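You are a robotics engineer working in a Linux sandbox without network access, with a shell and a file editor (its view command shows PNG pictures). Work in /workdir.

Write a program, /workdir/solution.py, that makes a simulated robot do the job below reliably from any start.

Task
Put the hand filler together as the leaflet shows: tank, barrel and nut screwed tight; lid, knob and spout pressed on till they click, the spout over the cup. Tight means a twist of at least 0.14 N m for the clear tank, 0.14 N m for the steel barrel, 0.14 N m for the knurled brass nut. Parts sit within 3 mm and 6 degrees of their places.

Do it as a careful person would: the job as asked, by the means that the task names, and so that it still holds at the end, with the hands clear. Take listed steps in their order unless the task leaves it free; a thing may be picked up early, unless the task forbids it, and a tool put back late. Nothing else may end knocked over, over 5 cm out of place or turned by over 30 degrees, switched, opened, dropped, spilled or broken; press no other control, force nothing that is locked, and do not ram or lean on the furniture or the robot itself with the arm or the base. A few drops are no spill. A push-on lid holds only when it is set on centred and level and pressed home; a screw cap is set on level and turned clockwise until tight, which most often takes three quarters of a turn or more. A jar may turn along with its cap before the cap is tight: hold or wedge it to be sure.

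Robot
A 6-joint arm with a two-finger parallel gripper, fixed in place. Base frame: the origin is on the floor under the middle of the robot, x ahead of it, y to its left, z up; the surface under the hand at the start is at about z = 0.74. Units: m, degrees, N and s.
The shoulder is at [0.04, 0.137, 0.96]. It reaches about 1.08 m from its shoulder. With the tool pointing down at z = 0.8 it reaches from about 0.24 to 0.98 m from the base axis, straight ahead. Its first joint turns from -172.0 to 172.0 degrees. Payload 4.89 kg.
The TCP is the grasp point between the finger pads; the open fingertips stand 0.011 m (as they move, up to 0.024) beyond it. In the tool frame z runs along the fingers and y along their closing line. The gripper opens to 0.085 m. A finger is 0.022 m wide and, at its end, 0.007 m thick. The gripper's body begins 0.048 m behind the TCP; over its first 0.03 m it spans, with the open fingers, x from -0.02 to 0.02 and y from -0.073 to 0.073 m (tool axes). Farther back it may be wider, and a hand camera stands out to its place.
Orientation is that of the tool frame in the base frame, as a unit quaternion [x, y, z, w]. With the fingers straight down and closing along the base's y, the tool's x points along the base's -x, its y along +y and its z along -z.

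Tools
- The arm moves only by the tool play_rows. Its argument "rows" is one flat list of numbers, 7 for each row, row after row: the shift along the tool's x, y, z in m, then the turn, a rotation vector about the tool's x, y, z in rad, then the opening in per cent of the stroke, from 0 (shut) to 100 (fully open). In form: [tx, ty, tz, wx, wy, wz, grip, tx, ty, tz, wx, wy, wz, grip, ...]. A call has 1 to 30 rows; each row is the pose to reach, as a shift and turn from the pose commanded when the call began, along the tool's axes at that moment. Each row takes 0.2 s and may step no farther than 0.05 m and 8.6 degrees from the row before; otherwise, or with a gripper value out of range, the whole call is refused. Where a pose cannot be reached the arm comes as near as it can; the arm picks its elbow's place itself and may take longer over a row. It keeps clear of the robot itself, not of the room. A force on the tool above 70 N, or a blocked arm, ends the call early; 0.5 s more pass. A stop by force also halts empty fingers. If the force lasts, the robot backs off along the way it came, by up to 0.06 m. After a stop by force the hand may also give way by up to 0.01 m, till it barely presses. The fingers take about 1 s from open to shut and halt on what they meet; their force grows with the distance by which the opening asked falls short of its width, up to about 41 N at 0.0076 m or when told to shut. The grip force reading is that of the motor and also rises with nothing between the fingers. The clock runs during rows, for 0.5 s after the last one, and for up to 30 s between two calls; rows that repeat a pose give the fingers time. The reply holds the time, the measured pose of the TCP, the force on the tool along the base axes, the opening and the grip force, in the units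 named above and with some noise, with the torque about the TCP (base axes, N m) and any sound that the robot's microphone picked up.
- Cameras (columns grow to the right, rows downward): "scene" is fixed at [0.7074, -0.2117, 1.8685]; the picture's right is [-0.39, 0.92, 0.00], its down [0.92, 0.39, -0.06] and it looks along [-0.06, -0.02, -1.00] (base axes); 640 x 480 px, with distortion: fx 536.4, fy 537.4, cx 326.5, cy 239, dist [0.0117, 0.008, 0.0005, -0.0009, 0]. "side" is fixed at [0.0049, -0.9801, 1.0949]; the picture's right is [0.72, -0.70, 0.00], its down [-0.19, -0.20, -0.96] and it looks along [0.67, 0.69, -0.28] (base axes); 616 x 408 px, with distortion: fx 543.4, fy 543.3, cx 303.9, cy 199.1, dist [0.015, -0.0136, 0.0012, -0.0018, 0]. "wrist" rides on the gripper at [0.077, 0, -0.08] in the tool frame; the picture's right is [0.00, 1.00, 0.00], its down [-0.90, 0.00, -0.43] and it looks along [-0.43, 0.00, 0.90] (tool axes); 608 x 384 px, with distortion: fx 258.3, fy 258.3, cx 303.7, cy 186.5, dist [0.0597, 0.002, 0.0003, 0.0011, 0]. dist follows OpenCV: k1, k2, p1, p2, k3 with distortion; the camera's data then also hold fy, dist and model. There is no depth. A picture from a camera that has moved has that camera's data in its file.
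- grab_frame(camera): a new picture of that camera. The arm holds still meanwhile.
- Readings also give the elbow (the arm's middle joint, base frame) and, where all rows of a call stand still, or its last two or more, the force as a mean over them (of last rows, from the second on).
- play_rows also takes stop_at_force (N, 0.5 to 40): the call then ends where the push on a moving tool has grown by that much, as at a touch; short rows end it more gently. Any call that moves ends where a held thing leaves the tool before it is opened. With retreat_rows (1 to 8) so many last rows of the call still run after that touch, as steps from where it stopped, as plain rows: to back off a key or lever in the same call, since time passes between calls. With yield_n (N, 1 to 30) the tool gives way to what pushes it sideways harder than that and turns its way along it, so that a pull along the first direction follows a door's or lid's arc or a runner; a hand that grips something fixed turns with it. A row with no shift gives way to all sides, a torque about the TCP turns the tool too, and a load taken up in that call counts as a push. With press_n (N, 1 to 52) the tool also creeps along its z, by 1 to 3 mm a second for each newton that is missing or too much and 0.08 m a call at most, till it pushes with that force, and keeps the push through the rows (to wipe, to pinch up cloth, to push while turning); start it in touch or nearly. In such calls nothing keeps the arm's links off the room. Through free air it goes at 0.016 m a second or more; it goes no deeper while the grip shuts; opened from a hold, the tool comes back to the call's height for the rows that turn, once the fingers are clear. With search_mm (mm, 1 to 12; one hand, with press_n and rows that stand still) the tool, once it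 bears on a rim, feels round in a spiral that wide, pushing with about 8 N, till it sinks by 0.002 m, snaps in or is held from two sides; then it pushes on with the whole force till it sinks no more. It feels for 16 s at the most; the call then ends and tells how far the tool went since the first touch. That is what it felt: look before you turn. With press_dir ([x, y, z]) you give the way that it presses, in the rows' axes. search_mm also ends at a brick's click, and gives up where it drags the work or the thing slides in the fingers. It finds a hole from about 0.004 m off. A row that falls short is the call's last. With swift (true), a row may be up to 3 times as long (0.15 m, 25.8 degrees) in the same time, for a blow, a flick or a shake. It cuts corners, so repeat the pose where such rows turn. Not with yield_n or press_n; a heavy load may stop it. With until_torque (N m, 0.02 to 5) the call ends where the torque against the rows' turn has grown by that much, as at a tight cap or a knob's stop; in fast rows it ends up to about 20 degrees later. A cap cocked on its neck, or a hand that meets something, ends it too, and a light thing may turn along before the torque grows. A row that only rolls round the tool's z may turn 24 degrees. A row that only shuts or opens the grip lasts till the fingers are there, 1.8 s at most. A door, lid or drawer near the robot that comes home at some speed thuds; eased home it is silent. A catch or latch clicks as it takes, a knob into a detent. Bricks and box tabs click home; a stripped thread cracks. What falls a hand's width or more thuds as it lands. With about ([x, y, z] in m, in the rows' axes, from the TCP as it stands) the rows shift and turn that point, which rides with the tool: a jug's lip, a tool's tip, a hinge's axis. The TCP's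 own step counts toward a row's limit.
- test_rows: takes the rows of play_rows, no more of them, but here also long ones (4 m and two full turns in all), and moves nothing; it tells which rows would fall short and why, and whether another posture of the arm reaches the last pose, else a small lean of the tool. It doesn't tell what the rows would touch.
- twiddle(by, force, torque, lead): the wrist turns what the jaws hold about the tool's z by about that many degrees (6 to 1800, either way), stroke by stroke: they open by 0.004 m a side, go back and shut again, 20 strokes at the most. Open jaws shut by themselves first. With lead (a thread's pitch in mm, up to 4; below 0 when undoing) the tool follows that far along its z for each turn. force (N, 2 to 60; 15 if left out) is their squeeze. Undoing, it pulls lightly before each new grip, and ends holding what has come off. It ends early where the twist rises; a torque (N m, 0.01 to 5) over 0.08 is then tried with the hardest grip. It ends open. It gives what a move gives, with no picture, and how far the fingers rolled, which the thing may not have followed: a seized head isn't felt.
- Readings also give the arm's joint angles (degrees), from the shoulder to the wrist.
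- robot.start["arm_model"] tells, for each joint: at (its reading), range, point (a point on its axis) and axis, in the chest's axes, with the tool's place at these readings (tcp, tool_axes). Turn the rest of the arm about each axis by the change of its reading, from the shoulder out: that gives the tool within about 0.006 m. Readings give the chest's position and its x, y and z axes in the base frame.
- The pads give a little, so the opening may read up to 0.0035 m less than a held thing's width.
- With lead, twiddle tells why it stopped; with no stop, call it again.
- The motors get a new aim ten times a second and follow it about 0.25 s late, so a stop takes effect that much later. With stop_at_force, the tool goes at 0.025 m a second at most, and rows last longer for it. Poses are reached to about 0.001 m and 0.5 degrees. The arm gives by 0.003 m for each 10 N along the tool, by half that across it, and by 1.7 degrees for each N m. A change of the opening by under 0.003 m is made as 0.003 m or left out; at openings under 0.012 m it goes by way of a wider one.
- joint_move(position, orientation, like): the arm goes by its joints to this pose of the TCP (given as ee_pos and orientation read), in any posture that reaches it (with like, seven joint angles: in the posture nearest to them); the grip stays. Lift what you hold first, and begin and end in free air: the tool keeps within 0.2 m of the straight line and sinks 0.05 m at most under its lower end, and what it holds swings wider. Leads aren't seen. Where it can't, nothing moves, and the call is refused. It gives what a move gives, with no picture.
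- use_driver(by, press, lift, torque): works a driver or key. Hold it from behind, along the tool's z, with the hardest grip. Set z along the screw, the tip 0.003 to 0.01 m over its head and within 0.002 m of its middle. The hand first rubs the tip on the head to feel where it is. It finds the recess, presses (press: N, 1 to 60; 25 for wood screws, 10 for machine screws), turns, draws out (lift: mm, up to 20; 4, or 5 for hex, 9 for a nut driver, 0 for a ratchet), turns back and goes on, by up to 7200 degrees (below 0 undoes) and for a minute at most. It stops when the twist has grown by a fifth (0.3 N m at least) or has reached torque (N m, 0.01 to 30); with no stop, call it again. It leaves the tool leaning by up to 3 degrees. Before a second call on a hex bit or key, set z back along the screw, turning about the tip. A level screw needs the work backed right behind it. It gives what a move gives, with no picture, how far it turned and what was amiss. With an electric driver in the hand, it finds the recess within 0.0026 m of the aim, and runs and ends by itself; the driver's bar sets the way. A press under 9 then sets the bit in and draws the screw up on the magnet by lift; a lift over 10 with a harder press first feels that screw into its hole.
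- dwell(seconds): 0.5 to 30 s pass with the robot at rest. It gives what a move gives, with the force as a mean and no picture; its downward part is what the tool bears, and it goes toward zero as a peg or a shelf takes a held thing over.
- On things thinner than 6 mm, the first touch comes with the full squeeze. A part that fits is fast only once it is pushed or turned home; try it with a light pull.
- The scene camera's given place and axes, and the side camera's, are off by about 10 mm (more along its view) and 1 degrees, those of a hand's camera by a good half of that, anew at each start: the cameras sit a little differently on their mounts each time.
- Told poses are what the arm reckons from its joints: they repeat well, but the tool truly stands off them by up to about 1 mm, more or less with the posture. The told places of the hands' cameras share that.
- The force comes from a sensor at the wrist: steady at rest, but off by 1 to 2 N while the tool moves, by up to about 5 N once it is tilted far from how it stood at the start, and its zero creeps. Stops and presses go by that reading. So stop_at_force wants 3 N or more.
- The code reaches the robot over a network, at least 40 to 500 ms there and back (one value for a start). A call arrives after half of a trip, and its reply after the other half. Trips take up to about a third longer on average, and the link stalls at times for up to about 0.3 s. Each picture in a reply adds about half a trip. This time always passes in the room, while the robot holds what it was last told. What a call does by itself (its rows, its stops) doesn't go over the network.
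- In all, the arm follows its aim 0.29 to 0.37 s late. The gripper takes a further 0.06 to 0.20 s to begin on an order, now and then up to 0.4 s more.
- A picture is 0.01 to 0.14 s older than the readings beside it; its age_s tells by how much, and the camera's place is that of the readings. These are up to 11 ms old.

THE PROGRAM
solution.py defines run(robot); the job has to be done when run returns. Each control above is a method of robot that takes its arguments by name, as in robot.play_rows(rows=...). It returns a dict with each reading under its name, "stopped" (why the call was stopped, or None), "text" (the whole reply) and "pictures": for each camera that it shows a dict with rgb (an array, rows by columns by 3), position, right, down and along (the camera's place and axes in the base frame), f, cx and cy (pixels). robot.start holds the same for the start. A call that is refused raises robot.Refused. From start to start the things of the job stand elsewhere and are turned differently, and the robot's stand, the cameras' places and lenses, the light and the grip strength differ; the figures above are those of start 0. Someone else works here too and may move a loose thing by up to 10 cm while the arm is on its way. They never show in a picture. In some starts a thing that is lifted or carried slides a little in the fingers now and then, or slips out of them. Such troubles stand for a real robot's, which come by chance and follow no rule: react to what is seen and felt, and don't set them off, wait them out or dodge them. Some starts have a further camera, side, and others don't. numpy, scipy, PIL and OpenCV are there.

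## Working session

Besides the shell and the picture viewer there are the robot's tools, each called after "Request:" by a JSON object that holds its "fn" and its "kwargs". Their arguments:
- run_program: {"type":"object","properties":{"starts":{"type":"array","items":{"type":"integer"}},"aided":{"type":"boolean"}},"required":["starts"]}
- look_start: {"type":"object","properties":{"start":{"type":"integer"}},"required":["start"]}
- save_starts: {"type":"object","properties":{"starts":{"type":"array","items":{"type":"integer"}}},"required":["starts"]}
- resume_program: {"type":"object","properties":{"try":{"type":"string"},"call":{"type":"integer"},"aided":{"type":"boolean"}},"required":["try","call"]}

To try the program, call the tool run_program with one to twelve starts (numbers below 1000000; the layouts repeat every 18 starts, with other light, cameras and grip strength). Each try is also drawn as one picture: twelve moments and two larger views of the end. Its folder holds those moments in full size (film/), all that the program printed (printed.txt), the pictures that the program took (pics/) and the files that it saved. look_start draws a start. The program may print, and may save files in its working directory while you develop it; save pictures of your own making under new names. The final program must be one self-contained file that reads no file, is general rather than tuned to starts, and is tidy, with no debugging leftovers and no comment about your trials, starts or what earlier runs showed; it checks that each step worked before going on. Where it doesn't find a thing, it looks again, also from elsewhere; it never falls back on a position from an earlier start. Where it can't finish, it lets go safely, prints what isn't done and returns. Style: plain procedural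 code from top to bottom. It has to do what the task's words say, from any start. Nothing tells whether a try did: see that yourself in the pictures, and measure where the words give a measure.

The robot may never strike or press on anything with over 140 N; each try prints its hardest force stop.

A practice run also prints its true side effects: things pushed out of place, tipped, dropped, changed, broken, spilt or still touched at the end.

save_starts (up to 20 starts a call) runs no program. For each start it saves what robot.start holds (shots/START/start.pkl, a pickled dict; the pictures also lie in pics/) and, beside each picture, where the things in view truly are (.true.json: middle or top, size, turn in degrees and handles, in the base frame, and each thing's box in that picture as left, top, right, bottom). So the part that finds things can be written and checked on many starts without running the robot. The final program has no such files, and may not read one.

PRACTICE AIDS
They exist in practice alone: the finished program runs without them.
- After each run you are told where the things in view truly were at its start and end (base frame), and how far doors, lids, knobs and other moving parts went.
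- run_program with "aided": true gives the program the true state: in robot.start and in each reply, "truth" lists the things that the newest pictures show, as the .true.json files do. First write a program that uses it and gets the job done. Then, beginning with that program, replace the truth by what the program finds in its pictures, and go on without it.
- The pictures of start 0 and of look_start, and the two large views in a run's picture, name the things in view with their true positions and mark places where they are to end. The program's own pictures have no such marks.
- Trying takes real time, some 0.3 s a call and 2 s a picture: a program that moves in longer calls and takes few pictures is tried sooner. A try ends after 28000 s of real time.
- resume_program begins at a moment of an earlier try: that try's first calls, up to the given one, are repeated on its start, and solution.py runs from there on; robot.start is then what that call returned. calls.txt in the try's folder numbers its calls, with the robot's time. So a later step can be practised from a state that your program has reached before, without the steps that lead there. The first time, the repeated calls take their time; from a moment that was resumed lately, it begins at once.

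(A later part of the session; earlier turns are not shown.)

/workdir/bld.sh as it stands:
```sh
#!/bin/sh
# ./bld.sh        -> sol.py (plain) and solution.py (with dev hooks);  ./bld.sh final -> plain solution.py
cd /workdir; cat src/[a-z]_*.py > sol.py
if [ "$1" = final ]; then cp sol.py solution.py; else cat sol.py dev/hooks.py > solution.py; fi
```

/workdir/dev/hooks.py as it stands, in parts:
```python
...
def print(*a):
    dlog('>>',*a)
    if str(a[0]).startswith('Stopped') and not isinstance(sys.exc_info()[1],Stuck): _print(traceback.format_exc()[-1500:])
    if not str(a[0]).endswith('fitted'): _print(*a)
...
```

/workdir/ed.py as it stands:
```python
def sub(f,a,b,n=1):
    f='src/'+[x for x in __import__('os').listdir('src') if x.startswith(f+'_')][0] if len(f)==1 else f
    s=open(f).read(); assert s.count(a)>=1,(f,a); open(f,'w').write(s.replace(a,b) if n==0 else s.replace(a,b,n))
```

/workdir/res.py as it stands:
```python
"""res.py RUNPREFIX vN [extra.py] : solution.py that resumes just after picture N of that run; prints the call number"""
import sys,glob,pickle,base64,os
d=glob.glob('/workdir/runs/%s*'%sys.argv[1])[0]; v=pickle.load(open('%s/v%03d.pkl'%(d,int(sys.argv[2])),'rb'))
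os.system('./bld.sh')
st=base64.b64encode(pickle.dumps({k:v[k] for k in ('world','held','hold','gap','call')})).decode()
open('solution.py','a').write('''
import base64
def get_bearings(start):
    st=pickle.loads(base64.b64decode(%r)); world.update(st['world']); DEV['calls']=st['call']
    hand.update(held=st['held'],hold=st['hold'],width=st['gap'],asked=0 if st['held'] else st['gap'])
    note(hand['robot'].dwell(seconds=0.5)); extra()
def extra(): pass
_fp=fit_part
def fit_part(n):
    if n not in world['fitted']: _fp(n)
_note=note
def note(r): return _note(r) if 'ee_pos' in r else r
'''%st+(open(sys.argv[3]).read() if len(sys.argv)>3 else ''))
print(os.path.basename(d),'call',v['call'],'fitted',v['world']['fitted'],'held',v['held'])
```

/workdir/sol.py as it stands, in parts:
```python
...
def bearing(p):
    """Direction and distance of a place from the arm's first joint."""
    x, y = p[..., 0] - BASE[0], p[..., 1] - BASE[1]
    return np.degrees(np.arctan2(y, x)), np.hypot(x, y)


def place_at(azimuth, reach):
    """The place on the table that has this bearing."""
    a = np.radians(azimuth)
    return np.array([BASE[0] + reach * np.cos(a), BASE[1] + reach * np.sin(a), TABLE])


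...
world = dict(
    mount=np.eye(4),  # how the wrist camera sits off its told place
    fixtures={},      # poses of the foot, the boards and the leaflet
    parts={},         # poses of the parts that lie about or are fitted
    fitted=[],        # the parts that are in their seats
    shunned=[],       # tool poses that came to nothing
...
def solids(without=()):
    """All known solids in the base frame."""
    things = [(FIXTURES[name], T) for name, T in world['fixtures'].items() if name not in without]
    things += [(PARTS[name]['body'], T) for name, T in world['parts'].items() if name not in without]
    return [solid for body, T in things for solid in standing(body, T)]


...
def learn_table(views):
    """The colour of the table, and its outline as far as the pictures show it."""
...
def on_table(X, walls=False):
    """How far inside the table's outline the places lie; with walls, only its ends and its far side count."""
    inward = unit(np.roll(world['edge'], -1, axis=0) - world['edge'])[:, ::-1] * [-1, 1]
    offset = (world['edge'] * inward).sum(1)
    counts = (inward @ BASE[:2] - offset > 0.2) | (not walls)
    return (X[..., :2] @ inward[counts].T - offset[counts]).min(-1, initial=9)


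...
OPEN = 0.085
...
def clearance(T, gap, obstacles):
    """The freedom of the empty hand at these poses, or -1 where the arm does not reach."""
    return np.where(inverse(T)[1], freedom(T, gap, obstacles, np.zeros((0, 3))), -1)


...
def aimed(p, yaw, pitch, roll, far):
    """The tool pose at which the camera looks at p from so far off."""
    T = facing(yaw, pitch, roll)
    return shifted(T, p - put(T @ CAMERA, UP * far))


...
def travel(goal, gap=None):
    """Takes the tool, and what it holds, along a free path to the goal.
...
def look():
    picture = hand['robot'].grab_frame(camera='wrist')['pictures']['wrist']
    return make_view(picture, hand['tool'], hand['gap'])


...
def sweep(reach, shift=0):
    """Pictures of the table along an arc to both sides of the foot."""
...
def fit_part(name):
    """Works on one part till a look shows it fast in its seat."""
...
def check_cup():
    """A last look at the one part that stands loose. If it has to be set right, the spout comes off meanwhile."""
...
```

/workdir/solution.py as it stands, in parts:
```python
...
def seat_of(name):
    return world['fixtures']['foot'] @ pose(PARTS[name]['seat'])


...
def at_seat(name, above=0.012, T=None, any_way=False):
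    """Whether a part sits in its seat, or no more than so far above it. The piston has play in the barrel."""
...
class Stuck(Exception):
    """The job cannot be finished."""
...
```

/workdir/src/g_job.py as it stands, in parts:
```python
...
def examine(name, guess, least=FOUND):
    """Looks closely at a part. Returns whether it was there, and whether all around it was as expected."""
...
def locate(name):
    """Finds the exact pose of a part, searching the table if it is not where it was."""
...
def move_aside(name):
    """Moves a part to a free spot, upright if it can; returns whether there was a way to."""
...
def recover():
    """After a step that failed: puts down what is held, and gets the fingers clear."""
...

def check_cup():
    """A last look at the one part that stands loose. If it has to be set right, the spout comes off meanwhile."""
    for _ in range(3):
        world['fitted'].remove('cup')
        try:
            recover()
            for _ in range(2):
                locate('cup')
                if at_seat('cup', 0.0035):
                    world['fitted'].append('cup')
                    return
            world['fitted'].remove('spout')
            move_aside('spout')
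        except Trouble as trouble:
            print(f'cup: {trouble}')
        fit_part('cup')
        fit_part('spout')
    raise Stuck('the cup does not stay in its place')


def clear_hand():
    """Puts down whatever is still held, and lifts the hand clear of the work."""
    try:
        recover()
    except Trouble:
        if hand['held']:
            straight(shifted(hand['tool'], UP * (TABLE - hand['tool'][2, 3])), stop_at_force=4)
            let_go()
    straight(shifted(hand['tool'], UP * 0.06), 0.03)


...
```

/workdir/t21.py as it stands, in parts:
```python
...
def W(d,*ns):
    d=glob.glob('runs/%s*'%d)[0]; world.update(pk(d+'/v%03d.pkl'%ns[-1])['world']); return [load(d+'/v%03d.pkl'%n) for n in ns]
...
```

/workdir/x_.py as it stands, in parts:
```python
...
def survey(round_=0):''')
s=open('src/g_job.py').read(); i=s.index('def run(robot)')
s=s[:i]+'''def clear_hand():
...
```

```bash
cd /workdir && python - <<'E'
from ed import sub
sub('f','''def look_down(p, far):
    """A picture straight down on a place from so far above it."""
    T = np.array([aimed(p, bearing(p)[0] + yaw, 25.5, 0, far) for yaw in (-90, -60, -30, 0, 30, 60, 90, 135, -135)])
    travel(T[np.argmax(np.minimum(clearance(T, OPEN, solids()), 0.025))], OPEN)
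    return look()


def overview(azimuth, reach):
    return look_down(place_at(azimuth, reach), 0.38)
''','''def over(p, far):
    """The freest tool pose at which the camera looks straight down on a place, and how free it is."""
    T = np.array([aimed(p, bearing(p)[0] + yaw, 25.5, 0, far) for yaw in (-90, -60, -30, 0, 30, 60, 90, 135, -135)])
    free = np.minimum(clearance(T, OPEN, solids()), 0.025)
    return T[free.argmax()], free.max()


def look_down(p, far=OVERVIEW):
    travel(over(p, far)[0], OPEN)
    return look()
''')
sub('f','''class Trouble(Exception):''','''OVERVIEW = 0.38  # the camera's height for pictures of the table


class Trouble(Exception):''')
sub('f','''# ---------------------------------------------------------------- moving and looking

''','''# ---------------------------------------------------------------- moving and looking

''')
sub('g','views = [overview(azimuth + turn, 0.67)]','views = [look_down(place_at(azimuth + turn, 0.67))]')
sub('g',"views.append(overview(bearing(T[:3, 3])[0] + 9, bearing(T[:3, 3])[1]))","views.append(look_down(place_at(bearing(T[:3, 3])[0] + 9, bearing(T[:3, 3])[1])))")
sub('g','''def sweep(reach, shift=0):''','''def sweep(reach, shift=0, spread=1):''')
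sub('g','azimuths = azimuth + shift + np.linspace(35, -50, 8)','azimuths = azimuth + shift + spread * np.linspace(35, -50, 8)')
sub('g','''    return [overview(a, reach) for a in azimuths]''','''    places = [place_at(a, reach) for a in azimuths]
    return [look_down(p) for p in places if over(p, OVERVIEW)[1] > -0.01]''')
sub('g','''    """Looks over the whole table again, each round from elsewhere."""
    views = sweep((0.68, 0.52, 0.74)[round_ % 3], (0, -3, 5)[round_ % 3])
''','''    """Looks over the whole table again, each round from elsewhere; the last one takes in its near edge as well."""
    views = sweep((0.68, 0.52, 0.74)[round_], (0, -3, 5)[round_])
    if round_ == 2:
        views += sweep(0.36, 10, 1.6)
        learn_table(views)
''')
sub('d','like *= on_table(X) > 0.012',"like *= on_table(X) > 0.012 * P['grey']")
sub('g','''        world['fitted'].remove('cup')  # the one part that still stands loose gets a last look
        fit_part('cup')
''','''        check_cup()
''')
E
grep -n "world\['table'\]" src/*.py | cut -c1-170; grep -n -E "fit_part nut" -A3 runs/039_start40/log.txt | cut -c1-120; grep -B3 "fit_part nut" runs/039_start40/log.txt | cut -c1-120
cat > t35.py <<'E'
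from t21 import *
import sol
for r,k in (('039_start40',60),('039_start42',60),('039_start38',60),('039_start49',60),('038_start43',60),('038_start37',60)):
    W(r,k); az=bearing(world['fixtures']['foot'][:3,3])[0]
    for reach,shift,spread in ((0.68,0,1),(0.52,-3,1),(0.74,5,1),(0.36,10,1.6)):
        print(r[4:],reach,[round(over(place_at(a,reach),0.38)[1]*1000) for a in az+shift+spread*np.linspace(35,-50,8)],end='; ')
    print()
E
./bld.sh final; cp dev/final_v1.py solution.py; OMP_NUM_THREADS=1 python t35.py
```

```text
src/c_vision.py:165:        a = view['image'] / world['table'] * TABLE_TINT
src/d_finding.py:114:    world['table'] = np.median(seen[np.abs(green - np.percentile(green, 75)) < 0.015], axis=0)
243: 470  1385  fit_part nut
244- 474  1398   check fittings board 0.45 shift [-0.6 -0.3  0.5] err [-0.5 -0.1  0.9]
245- 474  1398   study -> nut 0.00 err [ 497.3 -852.     7.8] lean 126/90 v132 
246- 474  1398   survey (0,)
 470  1385   study -> lid 0.37 err [-0.3 -0.   0.3] lean 0/0 v130 
 470  1385   locate -> off seat [ 0.  -0.   0.6] 
 470  1385  >> lid: fitted
 470  1385  fit_part nut
start40 0.68 [25, 25, 25, 25, 25, 25, 25, 25]; start40 0.52 [25, 25, 25, 25, 25, 25, 25, 25]; start40 0.74 [25, 25, 25, 25, 25, 25, 25, 25]; start40 0.36 [25, 25, 25, 25, 25, 25, 25, 25]; 
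start42 0.68 [25, 25, 25, 25, 25, 25, 25, 25]; start42 0.52 [25, 25, 25, 25, 25, 25, 25, 25]; start42 0.74 [25, 25, 25, 25, 25, 25, 25, 25]; start42 0.36 [25, 25, 25, 25, 25, 25, 25, 25]; 
start38 0.68 [25, 25, 25, 25, 25, 25, 25, 25]; start38 0.52 [25, 25, 25, 25, 25, 25, 25, 25]; start38 0.74 [25, 25, 25, 25, 25, 25, 25, 25]; start38 0.36 [25, 25, 25, 25, 25, 25, 25, 25]; 
start49 0.68 [25, 25, 25, 25, 25, 25, 25, 25]; start49 0.52 [25, 25, 25, 25, 25, 25, 25, 25]; start49 0.74 [25, 25, 25, 25, 25, 25, 25, 25]; start49 0.36 [25, 25, 25, 25, 25, 25, 25, 25]; 
start43 0.68 [25, 25, 25, 25, 25, 25, 25, 25]; start43 0.52 [25, 25, 25, 25, 25, 25, 25, 25]; start43 0.74 [25, 25, 25, 25, 25, 25, 25, 25]; start43 0.36 [25, 25, 25, 25, 25, 25, 25, 25]; 
start37 0.68 [25, 25, 25, 25, 25, 25, 25, 25]; start37 0.52 [25, 25, 25, 25, 25, 25, 25, 25]; start37 0.74 [25, 25, 25, 25, 25, 25, 25, 25]; start37 0.36 [25, 25, 25, 25, 25, 25, 25, 25]; 
```

```bash
cd /workdir && python - <<'E'
from ed import sub
s=open('src/g_job.py').read()
a,b=s.index('def check_cup('),s.index('def clear_hand(')
s=s[:a]+'''def take_off(name):
    """Takes a part off its seat again and stands it aside."""
    for _ in range(6):
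        try:
            recover()
            locate(name)
            if not at_seat(name, any_way=True):
                return
            move_aside(name)
        except Trouble as trouble:
            print(f'{name}: {trouble}')
    raise Stuck(f'the {name} could not be taken off')


def cup_in_place():
    """Whether a look shows the cup in its recess."""
    for _ in range(3):
        try:
            recover()
            if examine('cup', seat_of('cup'))[0] and at_seat('cup', 0.0035):
                return True
        except Trouble as trouble:
            print(f'cup: {trouble}')
    return False


def check_cup():
    """A last look at the one part that stands loose. While it is set right, the spout has to come off."""
    again = ('blue valve', 'cup', 'spout')
    for _ in range(3):
        if cup_in_place():
            return
        world['fitted'] = [name for name in world['fitted'] if name not in again]
        take_off('spout')
        for name in again:
            fit_part(name)
    world['fitted'].remove('cup')
    raise Stuck('the cup does not stay in its place')


'''+s[b:]
open('src/g_job.py','w').write(s)
E
grep -h -A1 "study -> cup" runs/03[0-9]*/log.txt | grep "off seat" | sed 's/.*\[//; s/\].*//' | awk '$1*$1+$2*$2<9{print $3}' | sort -n | tr '\n' ' '; echo
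cat > x1.py <<'E'
_cip=cup_in_place; CIP=[]
def cup_in_place():
    r=_cip(); print('cup_in_place',r); CIP.append(r); return r and len(CIP)>1
E
python res.py 039_start42 135 x1.py; sed -i "s/^def extra(): pass/def extra(): world['fitted'].append('spout')/" solution.py
```

```text
0.2 0.3 0.3 0.4 0.5 0.5 0.5 0.6 0.6 0.6 0.7 0.8 0.8 0.9 0.9 0.9 0.9 1. 1. 1. 1.1 1.1 1.1 1.1 1.2 1.2 1.2 1.3 1.3 1.3 1.4 1.5 1.6 1.6 1.6 2.2 2.5 
039_start42 call 543 fitted ['blue valve', 'yellow valve', 'barrel', 'tank', 'spring', 'strainer', 'piston', 'lid', 'nut', 'ring', 'knob', 'cup'] held None
```

Request:
{"fn": "resume_program", "kwargs": {"try": "039_start42", "call": 543, "aided": true}}

```text
start 42: the program ran to its end; ended at 1789 s after 115 calls; force stops 0; side effects: none; picture: runs/040_start42/film.png
truly, at the start (base frame, m): filler foot middle [0.346, 0.666, 0.766], turned 88.0 degrees; yellow valve middle [0.145, 0.476, 0.749], turned 75.0 degrees; blue valve middle [0.627, 0.507, 0.755], turned 104.0 degrees; green strainer middle [0.159, 0.713, 0.776], turned -154.0 degrees; brass spring middle [0.77, 0.573, 0.754], turned 91.0 degrees; piston middle [0.675, 0.718, 0.789], turned 0.0 degrees; red stop ring middle [0.627, 0.59, 0.752], turned -42.0 degrees; orange drip cup middle [0.213, 0.636, 0.758], turned -67.0 degrees; clear tank middle [0.044, 0.709, 0.772], turned -92.0 degrees; black tank lid middle [0.034, 0.596, 0.759], turned -23.0 degrees; steel barrel middle [0.673, 0.641, 0.762], turned -27.0 degrees; knurled brass nut middle [0.7, 0.45, 0.748], turned 24.0 degrees; black palm knob middle [0.538, 0.45, 0.751], turned 94.0 degrees; white spout middle [0.731, 0.616, 0.756], turned -84.0 degrees
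truly, at the end (base frame, m): filler foot middle [0.346, 0.666, 0.766], turned 87.0 degrees; yellow valve middle [0.314, 0.596, 0.792], turned 13.0 degrees; blue valve middle [0.321, 0.739, 0.792], turned 175.0 degrees; green strainer middle [0.314, 0.595, 0.836], turned -173.0 degrees; brass spring middle [0.317, 0.667, 0.811], turned -172.0 degrees; piston middle [0.318, 0.667, 0.867], turned -149.0 degrees; red stop ring middle [0.318, 0.668, 0.871], turned -23.0 degrees; orange drip cup middle [0.384, 0.736, 0.765], turned -106.0 degrees; clear tank middle [0.315, 0.596, 0.825], turned 23.0 degrees; black tank lid middle [0.315, 0.596, 0.873], turned -22.0 degrees; steel barrel middle [0.318, 0.668, 0.821], turned 44.0 degrees; knurled brass nut middle [0.318, 0.668, 0.857], turned -113.0 degrees; black palm knob middle [0.318, 0.667, 0.907], turned 119.0 degrees; white spout middle [0.347, 0.737, 0.805], turned 85.0 degrees; hand filler leaflet middle [0.328, 0.915, 0.873], turned -4.0 degrees; filler fittings board middle [0.675, 0.633, 0.755], turned 0.0 degrees
cup_in_place True
cup_in_place True
The hand filler is together.
END calls 658 clock 1789.4 cpu 89 fitted 13
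```

```bash
cd /workdir && python res.py 039_start40 130; sed -i "s/^def extra(): pass/def extra(): world['fitted'].append('lid')/" solution.py
```

```text
039_start40 call 470 fitted ['blue valve', 'yellow valve', 'barrel', 'tank', 'spring', 'strainer', 'piston'] held None
```

Request:
{"fn": "resume_program", "kwargs": {"try": "039_start40", "call": 470, "aided": true}}

```text
start 40: the program ran to its end; ended at 2264 s after 317 calls; force stops 0; side effects: none; picture: runs/041_start40/film.png
truly, at the start (base frame, m): filler foot middle [0.642, -0.316, 0.766], turned 175.0 degrees; yellow valve middle [0.513, 0.159, 0.755], turned 27.0 degrees; blue valve middle [0.406, -0.559, 0.749], turned -69.0 degrees; green strainer middle [0.741, 0.045, 0.776], turned -49.0 degrees; brass spring middle [0.699, -0.673, 0.761], turned -122.0 degrees; piston middle [0.724, -0.57, 0.789], turned -91.0 degrees; red stop ring middle [0.683, -0.623, 0.752], turned -108.0 degrees; orange drip cup middle [0.594, -0.114, 0.758], turned 173.0 degrees; clear tank middle [0.705, 0.131, 0.772], turned -133.0 degrees; black tank lid middle [0.572, 0.127, 0.759], turned -78.0 degrees; steel barrel middle [0.68, -0.462, 0.762], turned 160.0 degrees; knurled brass nut middle [0.345, -0.542, 0.748], turned 140.0 degrees; black palm knob middle [0.474, -0.714, 0.751], turned 42.0 degrees; white spout middle [0.572, -0.572, 0.756], turned 137.0 degrees; filler parts board middle [0.623, 0.076, 0.749], turned -78.0 degrees; hand filler leaflet middle [0.92, -0.214, 0.873], turned -94.0 degrees
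truly, at the end (base frame, m): filler foot middle [0.642, -0.316, 0.766], turned 176.0 degrees; yellow valve middle [0.711, -0.349, 0.792], turned -8.0 degrees; blue valve middle [0.568, -0.339, 0.792], turned -44.0 degrees; green strainer middle [0.711, -0.35, 0.836], turned 53.0 degrees; brass spring middle [0.639, -0.344, 0.811], turned -124.0 degrees; piston middle [0.639, -0.344, 0.867], turned 75.0 degrees; red stop ring middle [0.64, -0.344, 0.871], turned 7.0 degrees; orange drip cup middle [0.572, -0.276, 0.765], turned 146.0 degrees; clear tank middle [0.711, -0.35, 0.825], turned -51.0 degrees; black tank lid middle [0.711, -0.35, 0.873], turned -117.0 degrees; steel barrel middle [0.64, -0.344, 0.821], turned 126.0 degrees; knurled brass nut middle [0.64, -0.344, 0.857], turned -55.0 degrees; black palm knob middle [0.639, -0.344, 0.907], turned 77.0 degrees; white spout middle [0.57, -0.313, 0.805], turned 175.0 degrees; filler fittings board middle [0.639, -0.568, 0.755], turned -91.0 degrees; hand filler leaflet middle [0.92, -0.214, 0.873], turned -94.0 degrees
The hand filler is together.
END calls 787 clock 2264.3 cpu 186 fitted 13
```

```bash
cd /workdir && ./bld.sh final && cp solution.py dev/final_v2.py && awk 'length>120{print FILENAME": "FNR}' solution.py; python -m pyflakes solution.py 2>&1 | head; python - <<'E'
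import re,ast
s=open('solution.py').read()
for n in [x.name for x in ast.parse(s).body if isinstance(x,(ast.FunctionDef,ast.ClassDef))]:
    if len(re.findall(r'\b'+n+r'\b',s))<2: print('unused',n)
E
wc -l solution.py; sed -n '/moving and looking/,/class Stuck/p' solution.py
```

```text
python3.13: No module named pyflakes
unused run
1756 solution.py
# ---------------------------------------------------------------- moving and looking

OVERVIEW = 0.38  # the camera's height for pictures of the table


class Trouble(Exception):
    """A step did not work; it is worth another look and another try."""


class Stuck(Exception):
```

Request:
{"fn": "run_program", "kwargs": {"starts": [218,219,220,221,222,223,224,225,226,227,228,229]}}

```text
start 218: the program ran to its end; ended at 1239 s after 409 calls; force stops 0; side effects: none; picture: runs/042_start218/film.png
truly, at the start (base frame, m): filler foot middle [0.633, 0.504, 0.766], turned 88.0 degrees; yellow valve middle [0.385, 0.594, 0.755], turned 83.0 degrees; blue valve middle [0.684, 0.25, 0.755], turned -10.0 degrees; green strainer middle [0.532, 0.727, 0.776], turned 121.0 degrees; brass spring middle [0.968, 0.16, 0.755], turned 19.0 degrees; piston middle [0.887, 0.328, 0.789], turned -54.0 degrees; red stop ring middle [0.796, 0.247, 0.752], turned 4.0 degrees; orange drip cup middle [0.399, 0.873, 0.758], turned 135.0 degrees; clear tank middle [0.46, 0.81, 0.772], turned 33.0 degrees; black tank lid middle [0.423, 0.638, 0.759], turned 139.0 degrees; steel barrel middle [0.733, 0.335, 0.763], turned -156.0 degrees; knurled brass nut middle [0.722, 0.213, 0.754], turned -156.0 degrees; black palm knob middle [0.852, 0.044, 0.751], turned 21.0 degrees; white spout middle [0.903, 0.262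, 0.756], turned 65.0 degrees; filler parts board middle [0.423, 0.685, 0.749], turned -45.0 degrees
truly, at the end (base frame, m): filler foot middle [0.632, 0.503, 0.766], turned 88.0 degrees; yellow valve middle [0.601, 0.432, 0.792], turned -28.0 degrees; blue valve middle [0.607, 0.576, 0.792], turned 7.0 degrees; green strainer middle [0.6, 0.433, 0.836], turned 98.0 degrees; brass spring middle [0.604, 0.504, 0.811], turned 27.0 degrees; piston middle [0.604, 0.504, 0.867], turned -41.0 degrees; red stop ring middle [0.603, 0.504, 0.871], turned 18.0 degrees; orange drip cup middle [0.668, 0.574, 0.765], turned 88.0 degrees; clear tank middle [0.601, 0.433, 0.825], turned 33.0 degrees; black tank lid middle [0.601, 0.433, 0.873], turned 115.0 degrees; steel barrel middle [0.604, 0.504, 0.821], turned -22.0 degrees; knurled brass nut middle [0.604, 0.504, 0.857], turned 28.0 degrees; black palm knob middle [0.604, 0.504, 0.907], turned 57.0 degrees; white spout middle [0.632, 0.575, 0.805], turned 86.0 degrees; hand filler leaflet middle [0.77, 0.74, 0.873], turned -46.0 degrees; filler parts board middle [0.423, 0.685, 0.749], turned -45.0 degrees
blue valve: fitted
yellow valve: fitted
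barrel: fitted
tank: fitted
spring: fitted
strainer: fitted
piston: fitted
lid: fitted
nut: fitted
ring: fitted
knob: fitted
cup: fitted
spout: fitted
The hand filler is together.

start 219: the program ran to its end; ended at 1555 s after 501 calls; force stops 1, the hardest at 70 N; side effects: none; picture: runs/042_start219/film.png
truly, at the start (base frame, m): filler foot middle [0.384, 0.563, 0.766], turned 107.0 degrees; yellow valve middle [0.098, 0.443, 0.753], turned -80.0 degrees; blue valve middle [0.565, 0.413, 0.749], turned 75.0 degrees; green strainer middle [0.055, 0.633, 0.776], turned -67.0 degrees; brass spring middle [0.562, 0.581, 0.761], turned -114.0 degrees; piston middle [0.673, 0.677, 0.789], turned -2.0 degrees; red stop ring middle [0.825, 0.659, 0.746], turned -35.0 degrees; orange drip cup middle [-0.031, 0.594, 0.764], turned -97.0 degrees; clear tank middle [0.022, 0.741, 0.766], turned -99.0 degrees; black tank lid middle [-0.001, 0.516, 0.759], turned 41.0 degrees; steel barrel middle [0.623, 0.698, 0.763], turned -73.0 degrees; knurled brass nut middle [0.65, 0.488, 0.754], turned 113.0 degrees; black palm knob middle [0.558, 0.34, 0.751], turned -38.0 degrees; white spout middle [0.755, 0.593, 0.756], turned -105.0 degrees
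truly, at the end (base frame, m): filler foot middle [0.384, 0.563, 0.766], turned 106.0 degrees; yellow valve middle [0.377, 0.485, 0.792], turned -168.0 degrees; blue valve middle [0.337, 0.624, 0.792], turned 107.0 degrees; green strainer middle [0.377, 0.485, 0.836], turned -98.0 degrees; brass spring middle [0.357, 0.555, 0.811], turned -150.0 degrees; piston middle [0.357, 0.555, 0.867], turned 1.0 degrees; red stop ring middle [0.357, 0.554, 0.871], turned -18.0 degrees; orange drip cup middle [0.395, 0.641, 0.765], turned -147.0 degrees; clear tank middle [0.377, 0.486, 0.825], turned -124.0 degrees; black tank lid middle [0.377, 0.486, 0.873], turned 10.0 degrees; steel barrel middle [0.357, 0.555, 0.821], turned 14.0 degrees; knurled brass nut middle [0.357, 0.555, 0.857], turned -70.0 degrees; black palm knob middle [0.357, 0.555, 0.907], turned -13.0 degrees; white spout middle [0.361, 0.632, 0.805], turned 109.0 degrees; hand filler leaflet middle [0.354, 0.861, 0.873], turned -1.0 degrees; filler fittings board middle [0.671, 0.592, 0.755], turned -2.0 degrees
blue valve: fitted
yellow valve: the fingers did not close on the yellow valve as they should
yellow valve: the yellow valve left the fingers
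yellow valve: fitted
barrel: the barrel left the fingers
barrel: fitted
tank: fitted
spring: fitted
strainer: fitted
piston: fitted
lid: fitted
nut: fitted
ring: fitted
knob: fitted
cup: fitted
spout: fitted
The hand filler is together.

start 220: the program ran to its end; ended at 1436 s after 484 calls; force stops 0; side effects: none; picture: runs/042_start220/film.png
truly, at the start (base frame, m): filler foot middle [0.642, -0.316, 0.766], turned 175.0 degrees; yellow valve middle [0.513, 0.159, 0.755], turned 27.0 degrees; blue valve middle [0.406, -0.559, 0.749], turned -69.0 degrees; green strainer middle [0.741, 0.045, 0.776], turned -49.0 degrees; brass spring middle [0.699, -0.673, 0.761], turned -122.0 degrees; piston middle [0.724, -0.57, 0.789], turned -91.0 degrees; red stop ring middle [0.683, -0.623, 0.752], turned -108.0 degrees; orange drip cup middle [0.594, -0.114, 0.758], turned 173.0 degrees; clear tank middle [0.705, 0.131, 0.772], turned -133.0 degrees; black tank lid middle [0.572, 0.127, 0.759], turned -78.0 degrees; steel barrel middle [0.68, -0.462, 0.762], turned 160.0 degrees; knurled brass nut middle [0.345, -0.542, 0.748], turned 140.0 degrees; black palm knob middle [0.474, -0.714, 0.751], turned 42.0 degrees; white spout middle [0.572, -0.572, 0.756], turned 137.0 degrees
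truly, at the end (base frame, m): filler foot middle [0.642, -0.316, 0.766], turned 175.0 degrees; yellow valve middle [0.712, -0.349, 0.792], turned 16.0 degrees; blue valve middle [0.568, -0.339, 0.792], turned -44.0 degrees; green strainer middle [0.711, -0.349, 0.836], turned -77.0 degrees; brass spring middle [0.64, -0.343, 0.811], turned -73.0 degrees; piston middle [0.639, -0.345, 0.867], turned -92.0 degrees; red stop ring middle [0.639, -0.344, 0.871], turned -98.0 degrees; orange drip cup middle [0.573, -0.276, 0.765], turned 153.0 degrees; clear tank middle [0.711, -0.35, 0.825], turned -76.0 degrees; black tank lid middle [0.711, -0.35, 0.873], turned -119.0 degrees; steel barrel middle [0.64, -0.344, 0.821], turned 132.0 degrees; knurled brass nut middle [0.64, -0.344, 0.857], turned -1.0 degrees; black palm knob middle [0.639, -0.345, 0.907], turned 83.0 degrees; white spout middle [0.57, -0.313, 0.805], turned 175.0 degrees; filler fittings board middle [0.639, -0.568, 0.755], turned -91.0 degrees; hand filler leaflet middle [0.92, -0.214, 0.873], turned -94.0 degrees
blue valve: fitted
yellow valve: the yellow valve left the fingers
yellow valve: fitted
barrel: fitted
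tank: fitted
spring: fitted
strainer: fitted
piston: fitted
lid: the lid left the fingers
lid: fitted
nut: fitted
ring: fitted
knob: fitted
cup: fitted
spout: the spout left the fingers
spout: the spout left the fingers
spout: fitted
The hand filler is together.

start 221: the program ran to its end; ended at 1269 s after 431 calls; force stops 0; side effects: none; picture: runs/042_start221/film.png
truly, at the start (base frame, m): filler foot middle [0.658, -0.262, 0.766], turned 174.0 degrees; yellow valve middle [0.531, 0.112, 0.755], turned 153.0 degrees; blue valve middle [0.513, -0.52, 0.755], turned 31.0 degrees; green strainer middle [0.688, 0.013, 0.776], turned -67.0 degrees; brass spring middle [0.612, -0.526, 0.761], turned -70.0 degrees; piston middle [0.718, -0.575, 0.789], turned -90.0 degrees; red stop ring middle [0.647, -0.661, 0.752], turned -11.0 degrees; orange drip cup middle [0.612, -0.066, 0.764], turned 144.0 degrees; clear tank middle [0.701, 0.111, 0.788], turned -87.0 degrees; black tank lid middle [0.602, 0.064, 0.759], turned -72.0 degrees; steel barrel middle [0.831, -0.527, 0.756], turned 3.0 degrees; knurled brass nut middle [0.525, -0.583, 0.754], turned 83.0 degrees; black palm knob middle [0.418, -0.444, 0.751], turned 107.0 degrees; white spout middle [0.748, -0.642, 0.756], turned -81.0 degrees
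truly, at the end (base frame, m): filler foot middle [0.658, -0.262, 0.766], turned 174.0 degrees; yellow valve middle [0.726, -0.296, 0.792], turned 116.0 degrees; blue valve middle [0.583, -0.282, 0.792], turned -4.0 degrees; green strainer middle [0.726, -0.296, 0.836], turned 113.0 degrees; brass spring middle [0.655, -0.29, 0.811], turned -53.0 degrees; piston middle [0.655, -0.289, 0.867], turned -79.0 degrees; red stop ring middle [0.655, -0.289, 0.871], turned 6.0 degrees; orange drip cup middle [0.589, -0.22, 0.765], turned 111.0 degrees; clear tank middle [0.727, -0.297, 0.825], turned 67.0 degrees; black tank lid middle [0.727, -0.297, 0.873], turned -56.0 degrees; steel barrel middle [0.655, -0.289, 0.821], turned -27.0 degrees; knurled brass nut middle [0.655, -0.289, 0.857], turned -110.0 degrees; black palm knob middle [0.655, -0.289, 0.907], turned 131.0 degrees; white spout middle [0.586, -0.257, 0.805], turned 174.0 degrees; filler parts board middle [0.634, 0.042, 0.749], turned -87.0 degrees; hand filler leaflet middle [0.909, -0.263, 0.873], turned -92.0 degrees
blue valve: fitted
yellow valve: fitted
barrel: fitted
tank: fitted
spring: fitted
strainer: the strainer left the fingers
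strainer: fitted
piston: fitted
lid: the lid left the fingers
lid: fitted
nut: fitted
ring: fitted
knob: fitted
cup: fitted
spout: fitted
The hand filler is together.

start 222: the program ran to its end; ended at 1200 s after 429 calls; force stops 0; side effects: none; picture: runs/042_start222/film.png
truly, at the start (base frame, m): filler foot middle [0.346, 0.666, 0.766], turned 88.0 degrees; yellow valve middle [0.145, 0.476, 0.749], turned 75.0 degrees; blue valve middle [0.627, 0.507, 0.755], turned 104.0 degrees; green strainer middle [0.159, 0.713, 0.776], turned -154.0 degrees; brass spring middle [0.77, 0.573, 0.754], turned 91.0 degrees; piston middle [0.675, 0.718, 0.789], turned 0.0 degrees; red stop ring middle [0.627, 0.59, 0.752], turned -42.0 degrees; orange drip cup middle [0.213, 0.636, 0.758], turned -67.0 degrees; clear tank middle [0.044, 0.709, 0.772], turned -92.0 degrees; black tank lid middle [0.034, 0.596, 0.759], turned -23.0 degrees; steel barrel middle [0.673, 0.641, 0.762], turned -27.0 degrees; knurled brass nut middle [0.7, 0.45, 0.748], turned 24.0 degrees; black palm knob middle [0.538, 0.45, 0.751], turned 94.0 degrees; white spout middle [0.731, 0.616, 0.756], turned -84.0 degrees; filler parts board middle [0.065, 0.633, 0.749], turned 0.0 degrees; hand filler leaflet middle [0.328, 0.915, 0.873], turned -4.0 degrees
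truly, at the end (base frame, m): filler foot middle [0.346, 0.666, 0.766], turned 88.0 degrees; yellow valve middle [0.315, 0.595, 0.792], turned 38.0 degrees; blue valve middle [0.322, 0.739, 0.792], turned 135.0 degrees; green strainer middle [0.315, 0.595, 0.836], turned -166.0 degrees; brass spring middle [0.318, 0.668, 0.811], turned 84.0 degrees; piston middle [0.318, 0.668, 0.867], turned 14.0 degrees; red stop ring middle [0.318, 0.667, 0.871], turned -20.0 degrees; orange drip cup middle [0.383, 0.737, 0.765], turned -105.0 degrees; clear tank middle [0.315, 0.596, 0.825], turned 23.0 degrees; black tank lid middle [0.315, 0.596, 0.873], turned -46.0 degrees; steel barrel middle [0.318, 0.667, 0.821], turned 63.0 degrees; knurled brass nut middle [0.318, 0.667, 0.857], turned -120.0 degrees; black palm knob middle [0.318, 0.668, 0.907], turned 121.0 degrees; white spout middle [0.347, 0.738, 0.805], turned 87.0 degrees; hand filler leaflet middle [0.328, 0.915, 0.873], turned -4.0 degrees; filler fittings board middle [0.675, 0.633, 0.755], turned 0.0 degrees
blue valve: fitted
yellow valve: fitted
barrel: fitted
tank: fitted
spring: fitted
strainer: fitted
piston: fitted
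lid: fitted
nut: fitted
ring: fitted
knob: fitted
cup: fitted
spout: fitted
The hand filler is together.

start 223: the program ran to its end; ended at 1383 s after 442 calls; force stops 0; side effects: none; picture: runs/042_start223/film.png
truly, at the start (base frame, m): filler foot middle [0.699, -0.339, 0.766], turned -8.0 degrees; yellow valve middle [0.597, -0.205, 0.749], turned 112.0 degrees; blue valve middle [0.574, -0.712, 0.755], turned 72.0 degrees; green strainer middle [0.666, -0.078, 0.776], turned -133.0 degrees; brass spring middle [0.741, -0.589, 0.755], turned -3.0 degrees; piston middle [0.741, -0.7, 0.789], turned -101.0 degrees; red stop ring middle [0.675, -0.652, 0.752], turned 9.0 degrees; orange drip cup middle [0.805, -0.212, 0.758], turned -2.0 degrees; clear tank middle [0.709, 0.074, 0.772], turned -106.0 degrees; black tank lid middle [0.622, 0.005, 0.759], turned 42.0 degrees; steel barrel middle [0.84, -0.683, 0.756], turned -110.0 degrees; knurled brass nut middle [0.562, -0.556, 0.755], turned 120.0 degrees; black palm knob middle [0.529, -0.754, 0.757], turned -159.0 degrees; white spout middle [0.625, -0.769, 0.758], turned -94.0 degrees; filler fittings board middle [0.657, -0.683, 0.755], turned -101.0 degrees
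truly, at the end (base frame, m): filler foot middle [0.699, -0.338, 0.766], turned -8.0 degrees; yellow valve middle [0.631, -0.3, 0.792], turned 104.0 degrees; blue valve middle [0.774, -0.321, 0.792], turned 95.0 degrees; green strainer middle [0.632, -0.299, 0.836], turned -155.0 degrees; brass spring middle [0.702, -0.31, 0.811], turned 125.0 degrees; piston middle [0.703, -0.311, 0.867], turned -87.0 degrees; red stop ring middle [0.703, -0.311, 0.871], turned 25.0 degrees; orange drip cup middle [0.764, -0.382, 0.765], turned -63.0 degrees; clear tank middle [0.632, -0.3, 0.825], turned -78.0 degrees; black tank lid middle [0.632, -0.3, 0.873], turned 17.0 degrees; steel barrel middle [0.703, -0.31, 0.821], turned -119.0 degrees; knurled brass nut middle [0.703, -0.31, 0.857], turned -35.0 degrees; black palm knob middle [0.703, -0.311, 0.907], turned -165.0 degrees; white spout middle [0.772, -0.346, 0.805], turned -5.0 degrees; hand filler leaflet middle [0.983, -0.377, 0.873], turned -91.0 degrees; filler fittings board middle [0.657, -0.683, 0.755], turned -101.0 degrees
blue valve: fitted
yellow valve: fitted
barrel: fitted
tank: fitted
spring: fitted
strainer: fitted
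piston: fitted
lid: fitted
nut: fitted
ring: fitted
knob: fitted
cup: fitted
spout: fitted
The hand filler is together.

start 224: the program ran to its end; ended at 1246 s after 398 calls; force stops 0; side effects: none; picture: runs/042_start224/film.png
truly, at the start (base frame, m): filler foot middle [0.575, -0.185, 0.766], turned -160.0 degrees; yellow valve middle [0.506, 0.164, 0.755], turned -125.0 degrees; blue valve middle [0.545, -0.379, 0.749], turned -27.0 degrees; green strainer middle [0.693, 0.065, 0.776], turned 148.0 degrees; brass spring middle [0.569, -0.536, 0.761], turned 90.0 degrees; piston middle [0.718, -0.525, 0.789], turned -90.0 degrees; red stop ring middle [0.603, -0.672, 0.746], turned 82.0 degrees; orange drip cup middle [0.584, 0.084, 0.764], turned 157.0 degrees; clear tank middle [0.732, 0.372, 0.766], turned -107.0 degrees; black tank lid middle [0.586, 0.165, 0.759], turned -67.0 degrees; steel barrel middle [0.634, -0.508, 0.762], turned 165.0 degrees; knurled brass nut middle [0.429, -0.41, 0.748], turned -38.0 degrees; black palm knob middle [0.476, -0.578, 0.751], turned -92.0 degrees; white spout middle [0.747, -0.443, 0.756], turned -87.0 degrees; filler fittings board middle [0.633, -0.525, 0.755], turned -90.0 degrees; hand filler leaflet middle [0.889, -0.118, 0.873], turned -91.0 degrees
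truly, at the end (base frame, m): filler foot middle [0.575, -0.184, 0.766], turned -159.0 degrees; yellow valve middle [0.652, -0.185, 0.792], turned -150.0 degrees; blue valve middle [0.518, -0.235, 0.792], turned 27.0 degrees; green strainer middle [0.652, -0.184, 0.836], turned 135.0 degrees; brass spring middle [0.585, -0.211, 0.811], turned 93.0 degrees; piston middle [0.585, -0.21, 0.867], turned -90.0 degrees; red stop ring middle [0.585, -0.21, 0.871], turned 132.0 degrees; orange drip cup middle [0.496, -0.178, 0.765], turned 119.0 degrees; clear tank middle [0.652, -0.185, 0.825], turned 126.0 degrees; black tank lid middle [0.652, -0.185, 0.873], turned -92.0 degrees; steel barrel middle [0.585, -0.21, 0.821], turned 140.0 degrees; knurled brass nut middle [0.585, -0.21, 0.857], turned 157.0 degrees; black palm knob middle [0.585, -0.21, 0.907], turned -133.0 degrees; white spout middle [0.509, -0.212, 0.805], turned -160.0 degrees; filler parts board middle [0.62, 0.083, 0.749], turned -88.0 degrees; filler fittings board middle [0.633, -0.525, 0.755], turned -90.0 degrees
blue valve: fitted
yellow valve: fitted
barrel: fitted
tank: fitted
spring: fitted
strainer: fitted
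piston: fitted
lid: fitted
nut: fitted
ring: fitted
knob: fitted
cup: fitted
spout: fitted
The hand filler is together.

start 225: the program ran to its end; ended at 1258 s after 444 calls; force stops 0; side effects: none; picture: runs/042_start225/film.png
truly, at the start (base frame, m): filler foot middle [0.632, -0.306, 0.766], turned 19.0 degrees; yellow valve middle [0.51, -0.158, 0.749], turned 93.0 degrees; blue valve middle [0.479, -0.746, 0.749], turned 137.0 degrees; green strainer middle [0.692, -0.04, 0.776], turned 60.0 degrees; brass spring middle [0.711, -0.465, 0.748], turned -3.0 degrees; piston middle [0.718, -0.625, 0.789], turned -90.0 degrees; red stop ring middle [0.656, -0.708, 0.752], turned 128.0 degrees; orange drip cup middle [0.618, -0.091, 0.764], turned 25.0 degrees; clear tank middle [0.72, 0.097, 0.772], turned -56.0 degrees; black tank lid middle [0.6, 0.021, 0.759], turned -5.0 degrees; steel barrel middle [0.739, -0.558, 0.762], turned -123.0 degrees; knurled brass nut middle [0.553, -0.598, 0.754], turned -63.0 degrees; black palm knob middle [0.415, -0.63, 0.751], turned -146.0 degrees; white spout middle [0.768, -0.73, 0.755], turned -21.0 degrees
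truly, at the end (base frame, m): filler foot middle [0.632, -0.306, 0.766], turned 19.0 degrees; yellow valve middle [0.554, -0.303, 0.792], turned 92.0 degrees; blue valve middle [0.691, -0.256, 0.792], turned 106.0 degrees; green strainer middle [0.554, -0.303, 0.836], turned 33.0 degrees; brass spring middle [0.624, -0.279, 0.811], turned 96.0 degrees; piston middle [0.623, -0.281, 0.867], turned -80.0 degrees; red stop ring middle [0.623, -0.28, 0.871], turned 151.0 degrees; orange drip cup middle [0.711, -0.315, 0.765], turned -7.0 degrees; clear tank middle [0.555, -0.303, 0.825], turned 150.0 degrees; black tank lid middle [0.555, -0.303, 0.873], turned -30.0 degrees; steel barrel middle [0.623, -0.28, 0.821], turned -91.0 degrees; knurled brass nut middle [0.623, -0.28, 0.857], turned 142.0 degrees; black palm knob middle [0.623, -0.281, 0.907], turned -115.0 degrees; white spout middle [0.7, -0.281, 0.805], turned 19.0 degrees; hand filler leaflet middle [0.914, -0.337, 0.873], turned -93.0 degrees; filler fittings board middle [0.633, -0.625, 0.755], turned -90.0 degrees
blue valve: fitted
yellow valve: fitted
barrel: fitted
tank: fitted
spring: fitted
strainer: fitted
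piston: fitted
lid: fitted
nut: fitted
ring: fitted
knob: fitted
cup: fitted
spout: fitted
The hand filler is together.

start 226: the program ran to its end; ended at 1211 s after 411 calls; force stops 0; side effects: none; picture: runs/042_start226/film.png
truly, at the start (base frame, m): filler foot middle [0.584, -0.194, 0.766], turned 5.0 degrees; yellow valve middle [0.516, 0.084, 0.755], turned -40.0 degrees; blue valve middle [0.507, -0.572, 0.755], turned -2.0 degrees; green strainer middle [0.739, 0.085, 0.776], turned 16.0 degrees; brass spring middle [0.756, -0.61, 0.765], turned -58.0 degrees; piston middle [0.724, -0.479, 0.789], turned -92.0 degrees; red stop ring middle [0.64, -0.62, 0.746], turned -48.0 degrees; orange drip cup middle [0.649, 0.008, 0.764], turned -126.0 degrees; clear tank middle [0.715, 0.156, 0.788], turned -94.0 degrees; black tank lid middle [0.588, 0.105, 0.759], turned -62.0 degrees; steel barrel middle [0.741, -0.434, 0.763], turned -176.0 degrees; knurled brass nut middle [0.474, -0.372, 0.748], turned -153.0 degrees; black palm knob middle [0.562, -0.52, 0.757], turned 113.0 degrees; white spout middle [0.695, -0.558, 0.768], turned -92.0 degrees; filler parts board middle [0.641, 0.095, 0.749], turned -94.0 degrees
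truly, at the end (base frame, m): filler foot middle [0.584, -0.193, 0.766], turned 5.0 degrees; yellow valve middle [0.51, -0.171, 0.792], turned -77.0 degrees; blue valve middle [0.654, -0.159, 0.792], turned 34.0 degrees; green strainer middle [0.509, -0.171, 0.836], turned -17.0 degrees; brass spring middle [0.58, -0.165, 0.811], turned -41.0 degrees; piston middle [0.581, -0.166, 0.867], turned -76.0 degrees; red stop ring middle [0.581, -0.165, 0.871], turned 17.0 degrees; orange drip cup middle [0.659, -0.221, 0.765], turned 176.0 degrees; clear tank middle [0.51, -0.171, 0.825], turned 44.0 degrees; black tank lid middle [0.51, -0.171, 0.873], turned -98.0 degrees; steel barrel middle [0.581, -0.165, 0.821], turned -50.0 degrees; knurled brass nut middle [0.581, -0.165, 0.857], turned 28.0 degrees; black palm knob middle [0.581, -0.166, 0.907], turned 142.0 degrees; white spout middle [0.656, -0.185, 0.805], turned 5.0 degrees; hand filler leaflet middle [0.917, -0.157, 0.873], turned -91.0 degrees; filler fittings board middle [0.639, -0.475, 0.755], turned -92.0 degrees
blue valve: fitted
yellow valve: fitted
barrel: the barrel left the fingers
barrel: fitted
tank: fitted
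spring: fitted
strainer: fitted
piston: fitted
lid: fitted
nut: fitted
ring: fitted
knob: fitted
cup: fitted
spout: fitted
The hand filler is together.

start 227: the program ran to its end; ended at 1282 s after 406 calls; force stops 0; side effects: none; picture: runs/042_start227/film.png
truly, at the start (base frame, m): filler foot middle [0.734, -0.309, 0.766], turned -92.0 degrees; yellow valve middle [0.583, -0.132, 0.755], turned -56.0 degrees; blue valve middle [0.61, -0.599, 0.755], turned -82.0 degrees; green strainer middle [0.744, -0.121, 0.776], turned 22.0 degrees; brass spring middle [0.696, -0.559, 0.761], turned -176.0 degrees; piston middle [0.787, -0.607, 0.789], turned -89.0 degrees; red stop ring middle [0.774, -0.55, 0.752], turned -177.0 degrees; orange drip cup middle [0.792, -0.022, 0.764], turned 87.0 degrees; clear tank middle [0.646, -0.112, 0.772], turned -113.0 degrees; black tank lid middle [0.657, 0.006, 0.759], turned 44.0 degrees; steel barrel middle [0.653, -0.593, 0.762], turned 99.0 degrees; knurled brass nut middle [0.498, -0.518, 0.748], turned 17.0 degrees; black palm knob middle [0.41, -0.568, 0.751], turned -30.0 degrees; white spout middle [0.679, -0.686, 0.756], turned 129.0 degrees
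truly, at the end (base frame, m): filler foot middle [0.733, -0.308, 0.766], turned -91.0 degrees; yellow valve middle [0.764, -0.238, 0.792], turned -84.0 degrees; blue valve middle [0.76, -0.381, 0.792], turned -90.0 degrees; green strainer middle [0.763, -0.237, 0.836], turned 15.0 degrees; brass spring middle [0.761, -0.308, 0.811], turned -144.0 degrees; piston middle [0.761, -0.309, 0.867], turned -74.0 degrees; red stop ring middle [0.762, -0.309, 0.871], turned -75.0 degrees; orange drip cup middle [0.698, -0.38, 0.765], turned 82.0 degrees; clear tank middle [0.763, -0.237, 0.825], turned -44.0 degrees; black tank lid middle [0.763, -0.237, 0.873], turned 26.0 degrees; steel barrel middle [0.761, -0.309, 0.821], turned 158.0 degrees; knurled brass nut middle [0.761, -0.309, 0.857], turned -125.0 degrees; black palm knob middle [0.761, -0.309, 0.907], turned 14.0 degrees; white spout middle [0.734, -0.38, 0.805], turned -92.0 degrees; filler fittings board middle [0.702, -0.608, 0.755], turned -89.0 degrees; hand filler leaflet middle [0.983, -0.331, 0.873], turned -90.0 degrees
blue valve: fitted
yellow valve: fitted
barrel: the barrel left the fingers
barrel: fitted
tank: fitted
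spring: fitted
strainer: fitted
piston: fitted
lid: fitted
nut: fitted
ring: fitted
knob: fitted
cup: fitted
spout: fitted
The hand filler is together.

start 228: the program ran to its end; ended at 1449 s after 436 calls; force stops 0; side effects: none; picture: runs/042_start228/film.png
truly, at the start (base frame, m): filler foot middle [0.603, -0.198, 0.766], turned -73.0 degrees; yellow valve middle [0.481, 0.019, 0.755], turned 178.0 degrees; blue valve middle [0.359, -0.545, 0.749], turned 17.0 degrees; green strainer middle [0.656, -0.002, 0.776], turned -146.0 degrees; brass spring middle [0.752, -0.486, 0.762], turned -18.0 degrees; piston middle [0.718, -0.475, 0.789], turned -90.0 degrees; red stop ring middle [0.762, -0.33, 0.746], turned -112.0 degrees; orange drip cup middle [0.585, 0.11, 0.764], turned -77.0 degrees; clear tank middle [0.812, 0.074, 0.765], turned -6.0 degrees; black tank lid middle [0.584, 0.18, 0.759], turned -102.0 degrees; steel barrel middle [0.743, -0.388, 0.761], turned -145.0 degrees; knurled brass nut middle [0.529, -0.451, 0.754], turned 125.0 degrees; black palm knob middle [0.529, -0.578, 0.757], turned 162.0 degrees; white spout middle [0.627, -0.541, 0.756], turned 7.0 degrees; filler fittings board middle [0.633, -0.475, 0.755], turned -90.0 degrees; hand filler leaflet middle [0.913, -0.149, 0.873], turned -93.0 degrees
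truly, at the end (base frame, m): filler foot middle [0.603, -0.197, 0.766], turned -73.0 degrees; yellow valve middle [0.609, -0.121, 0.792], turned 159.0 degrees; blue valve middle [0.651, -0.259, 0.792], turned 65.0 degrees; green strainer middle [0.609, -0.12, 0.836], turned -161.0 degrees; brass spring middle [0.63, -0.19, 0.811], turned 134.0 degrees; piston middle [0.63, -0.189, 0.867], turned -73.0 degrees; red stop ring middle [0.63, -0.189, 0.871], turned -45.0 degrees; orange drip cup middle [0.591, -0.276, 0.765], turned -118.0 degrees; clear tank middle [0.609, -0.12, 0.825], turned -25.0 degrees; black tank lid middle [0.609, -0.12, 0.873], turned -135.0 degrees; steel barrel middle [0.63, -0.189, 0.821], turned -42.0 degrees; knurled brass nut middle [0.63, -0.189, 0.857], turned -21.0 degrees; black palm knob middle [0.63, -0.189, 0.907], turned -151.0 degrees; white spout middle [0.626, -0.266, 0.805], turned -72.0 degrees; filler fittings board middle [0.633, -0.475, 0.755], turned -90.0 degrees; hand filler leaflet middle [0.913, -0.149, 0.873], turned -93.0 degrees
blue valve: fitted
yellow valve: fitted
barrel: fitted
tank: fitted
spring: the spring is not where it was
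spring: fitted
strainer: fitted
piston: fitted
lid: fitted
nut: fitted
ring: fitted
knob: fitted
cup: fitted
spout: fitted
The hand filler is together.

start 229: the program ran to its end; ended at 1203 s after 410 calls; force stops 0; side effects: none; picture: runs/042_start229/film.png
truly, at the start (base frame, m): filler foot middle [0.697, 0.271, 0.766], turned -58.0 degrees; yellow valve middle [0.349, 0.47, 0.755], turned -43.0 degrees; blue valve middle [0.957, -0.094, 0.755], turned -132.0 degrees; green strainer middle [0.633, 0.477, 0.776], turned -21.0 degrees; brass spring middle [0.969, 0.054, 0.761], turned 18.0 degrees; piston middle [0.985, 0.101, 0.789], turned -45.0 degrees; red stop ring middle [0.846, 0.065, 0.752], turned 109.0 degrees; orange drip cup middle [0.529, 0.479, 0.764], turned 108.0 degrees; clear tank middle [0.6, 0.592, 0.766], turned 39.0 degrees; black tank lid middle [0.435, 0.465, 0.759], turned 140.0 degrees; steel barrel middle [0.976, -0.028, 0.762], turned 125.0 degrees; knurled brass nut middle [0.781, -0.181, 0.748], turned 21.0 degrees; black palm knob middle [0.907, -0.054, 0.757], turned -101.0 degrees; white spout middle [1.058, 0.005, 0.756], turned -42.0 degrees; filler parts board middle [0.492, 0.464, 0.749], turned -43.0 degrees
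truly, at the end (base frame, m): filler foot middle [0.697, 0.271, 0.766], turned -57.0 degrees; yellow valve middle [0.682, 0.347, 0.792], turned -66.0 degrees; blue valve middle [0.76, 0.226, 0.792], turned -114.0 degrees; green strainer middle [0.681, 0.347, 0.836], turned -36.0 degrees; brass spring middle [0.722, 0.286, 0.811], turned 27.0 degrees; piston middle [0.721, 0.286, 0.867], turned -28.0 degrees; red stop ring middle [0.721, 0.286, 0.871], turned 99.0 degrees; orange drip cup middle [0.708, 0.192, 0.765], turned 88.0 degrees; clear tank middle [0.682, 0.347, 0.825], turned -9.0 degrees; black tank lid middle [0.682, 0.347, 0.873], turned 123.0 degrees; steel barrel middle [0.721, 0.286, 0.821], turned -145.0 degrees; knurled brass nut middle [0.721, 0.286, 0.857], turned 109.0 degrees; black palm knob middle [0.721, 0.286, 0.907], turned -65.0 degrees; white spout middle [0.738, 0.212, 0.805], turned -58.0 degrees; filler fittings board middle [0.925, 0.041, 0.755], turned -45.0 degrees; hand filler leaflet middle [0.95, 0.409, 0.873], turned -44.0 degrees
blue valve: fitted
yellow valve: fitted
barrel: fitted
tank: fitted
spring: fitted
strainer: fitted
piston: fitted
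lid: fitted
nut: fitted
ring: fitted
knob: fitted
cup: fitted
spout: fitted
The hand filler is together.
```

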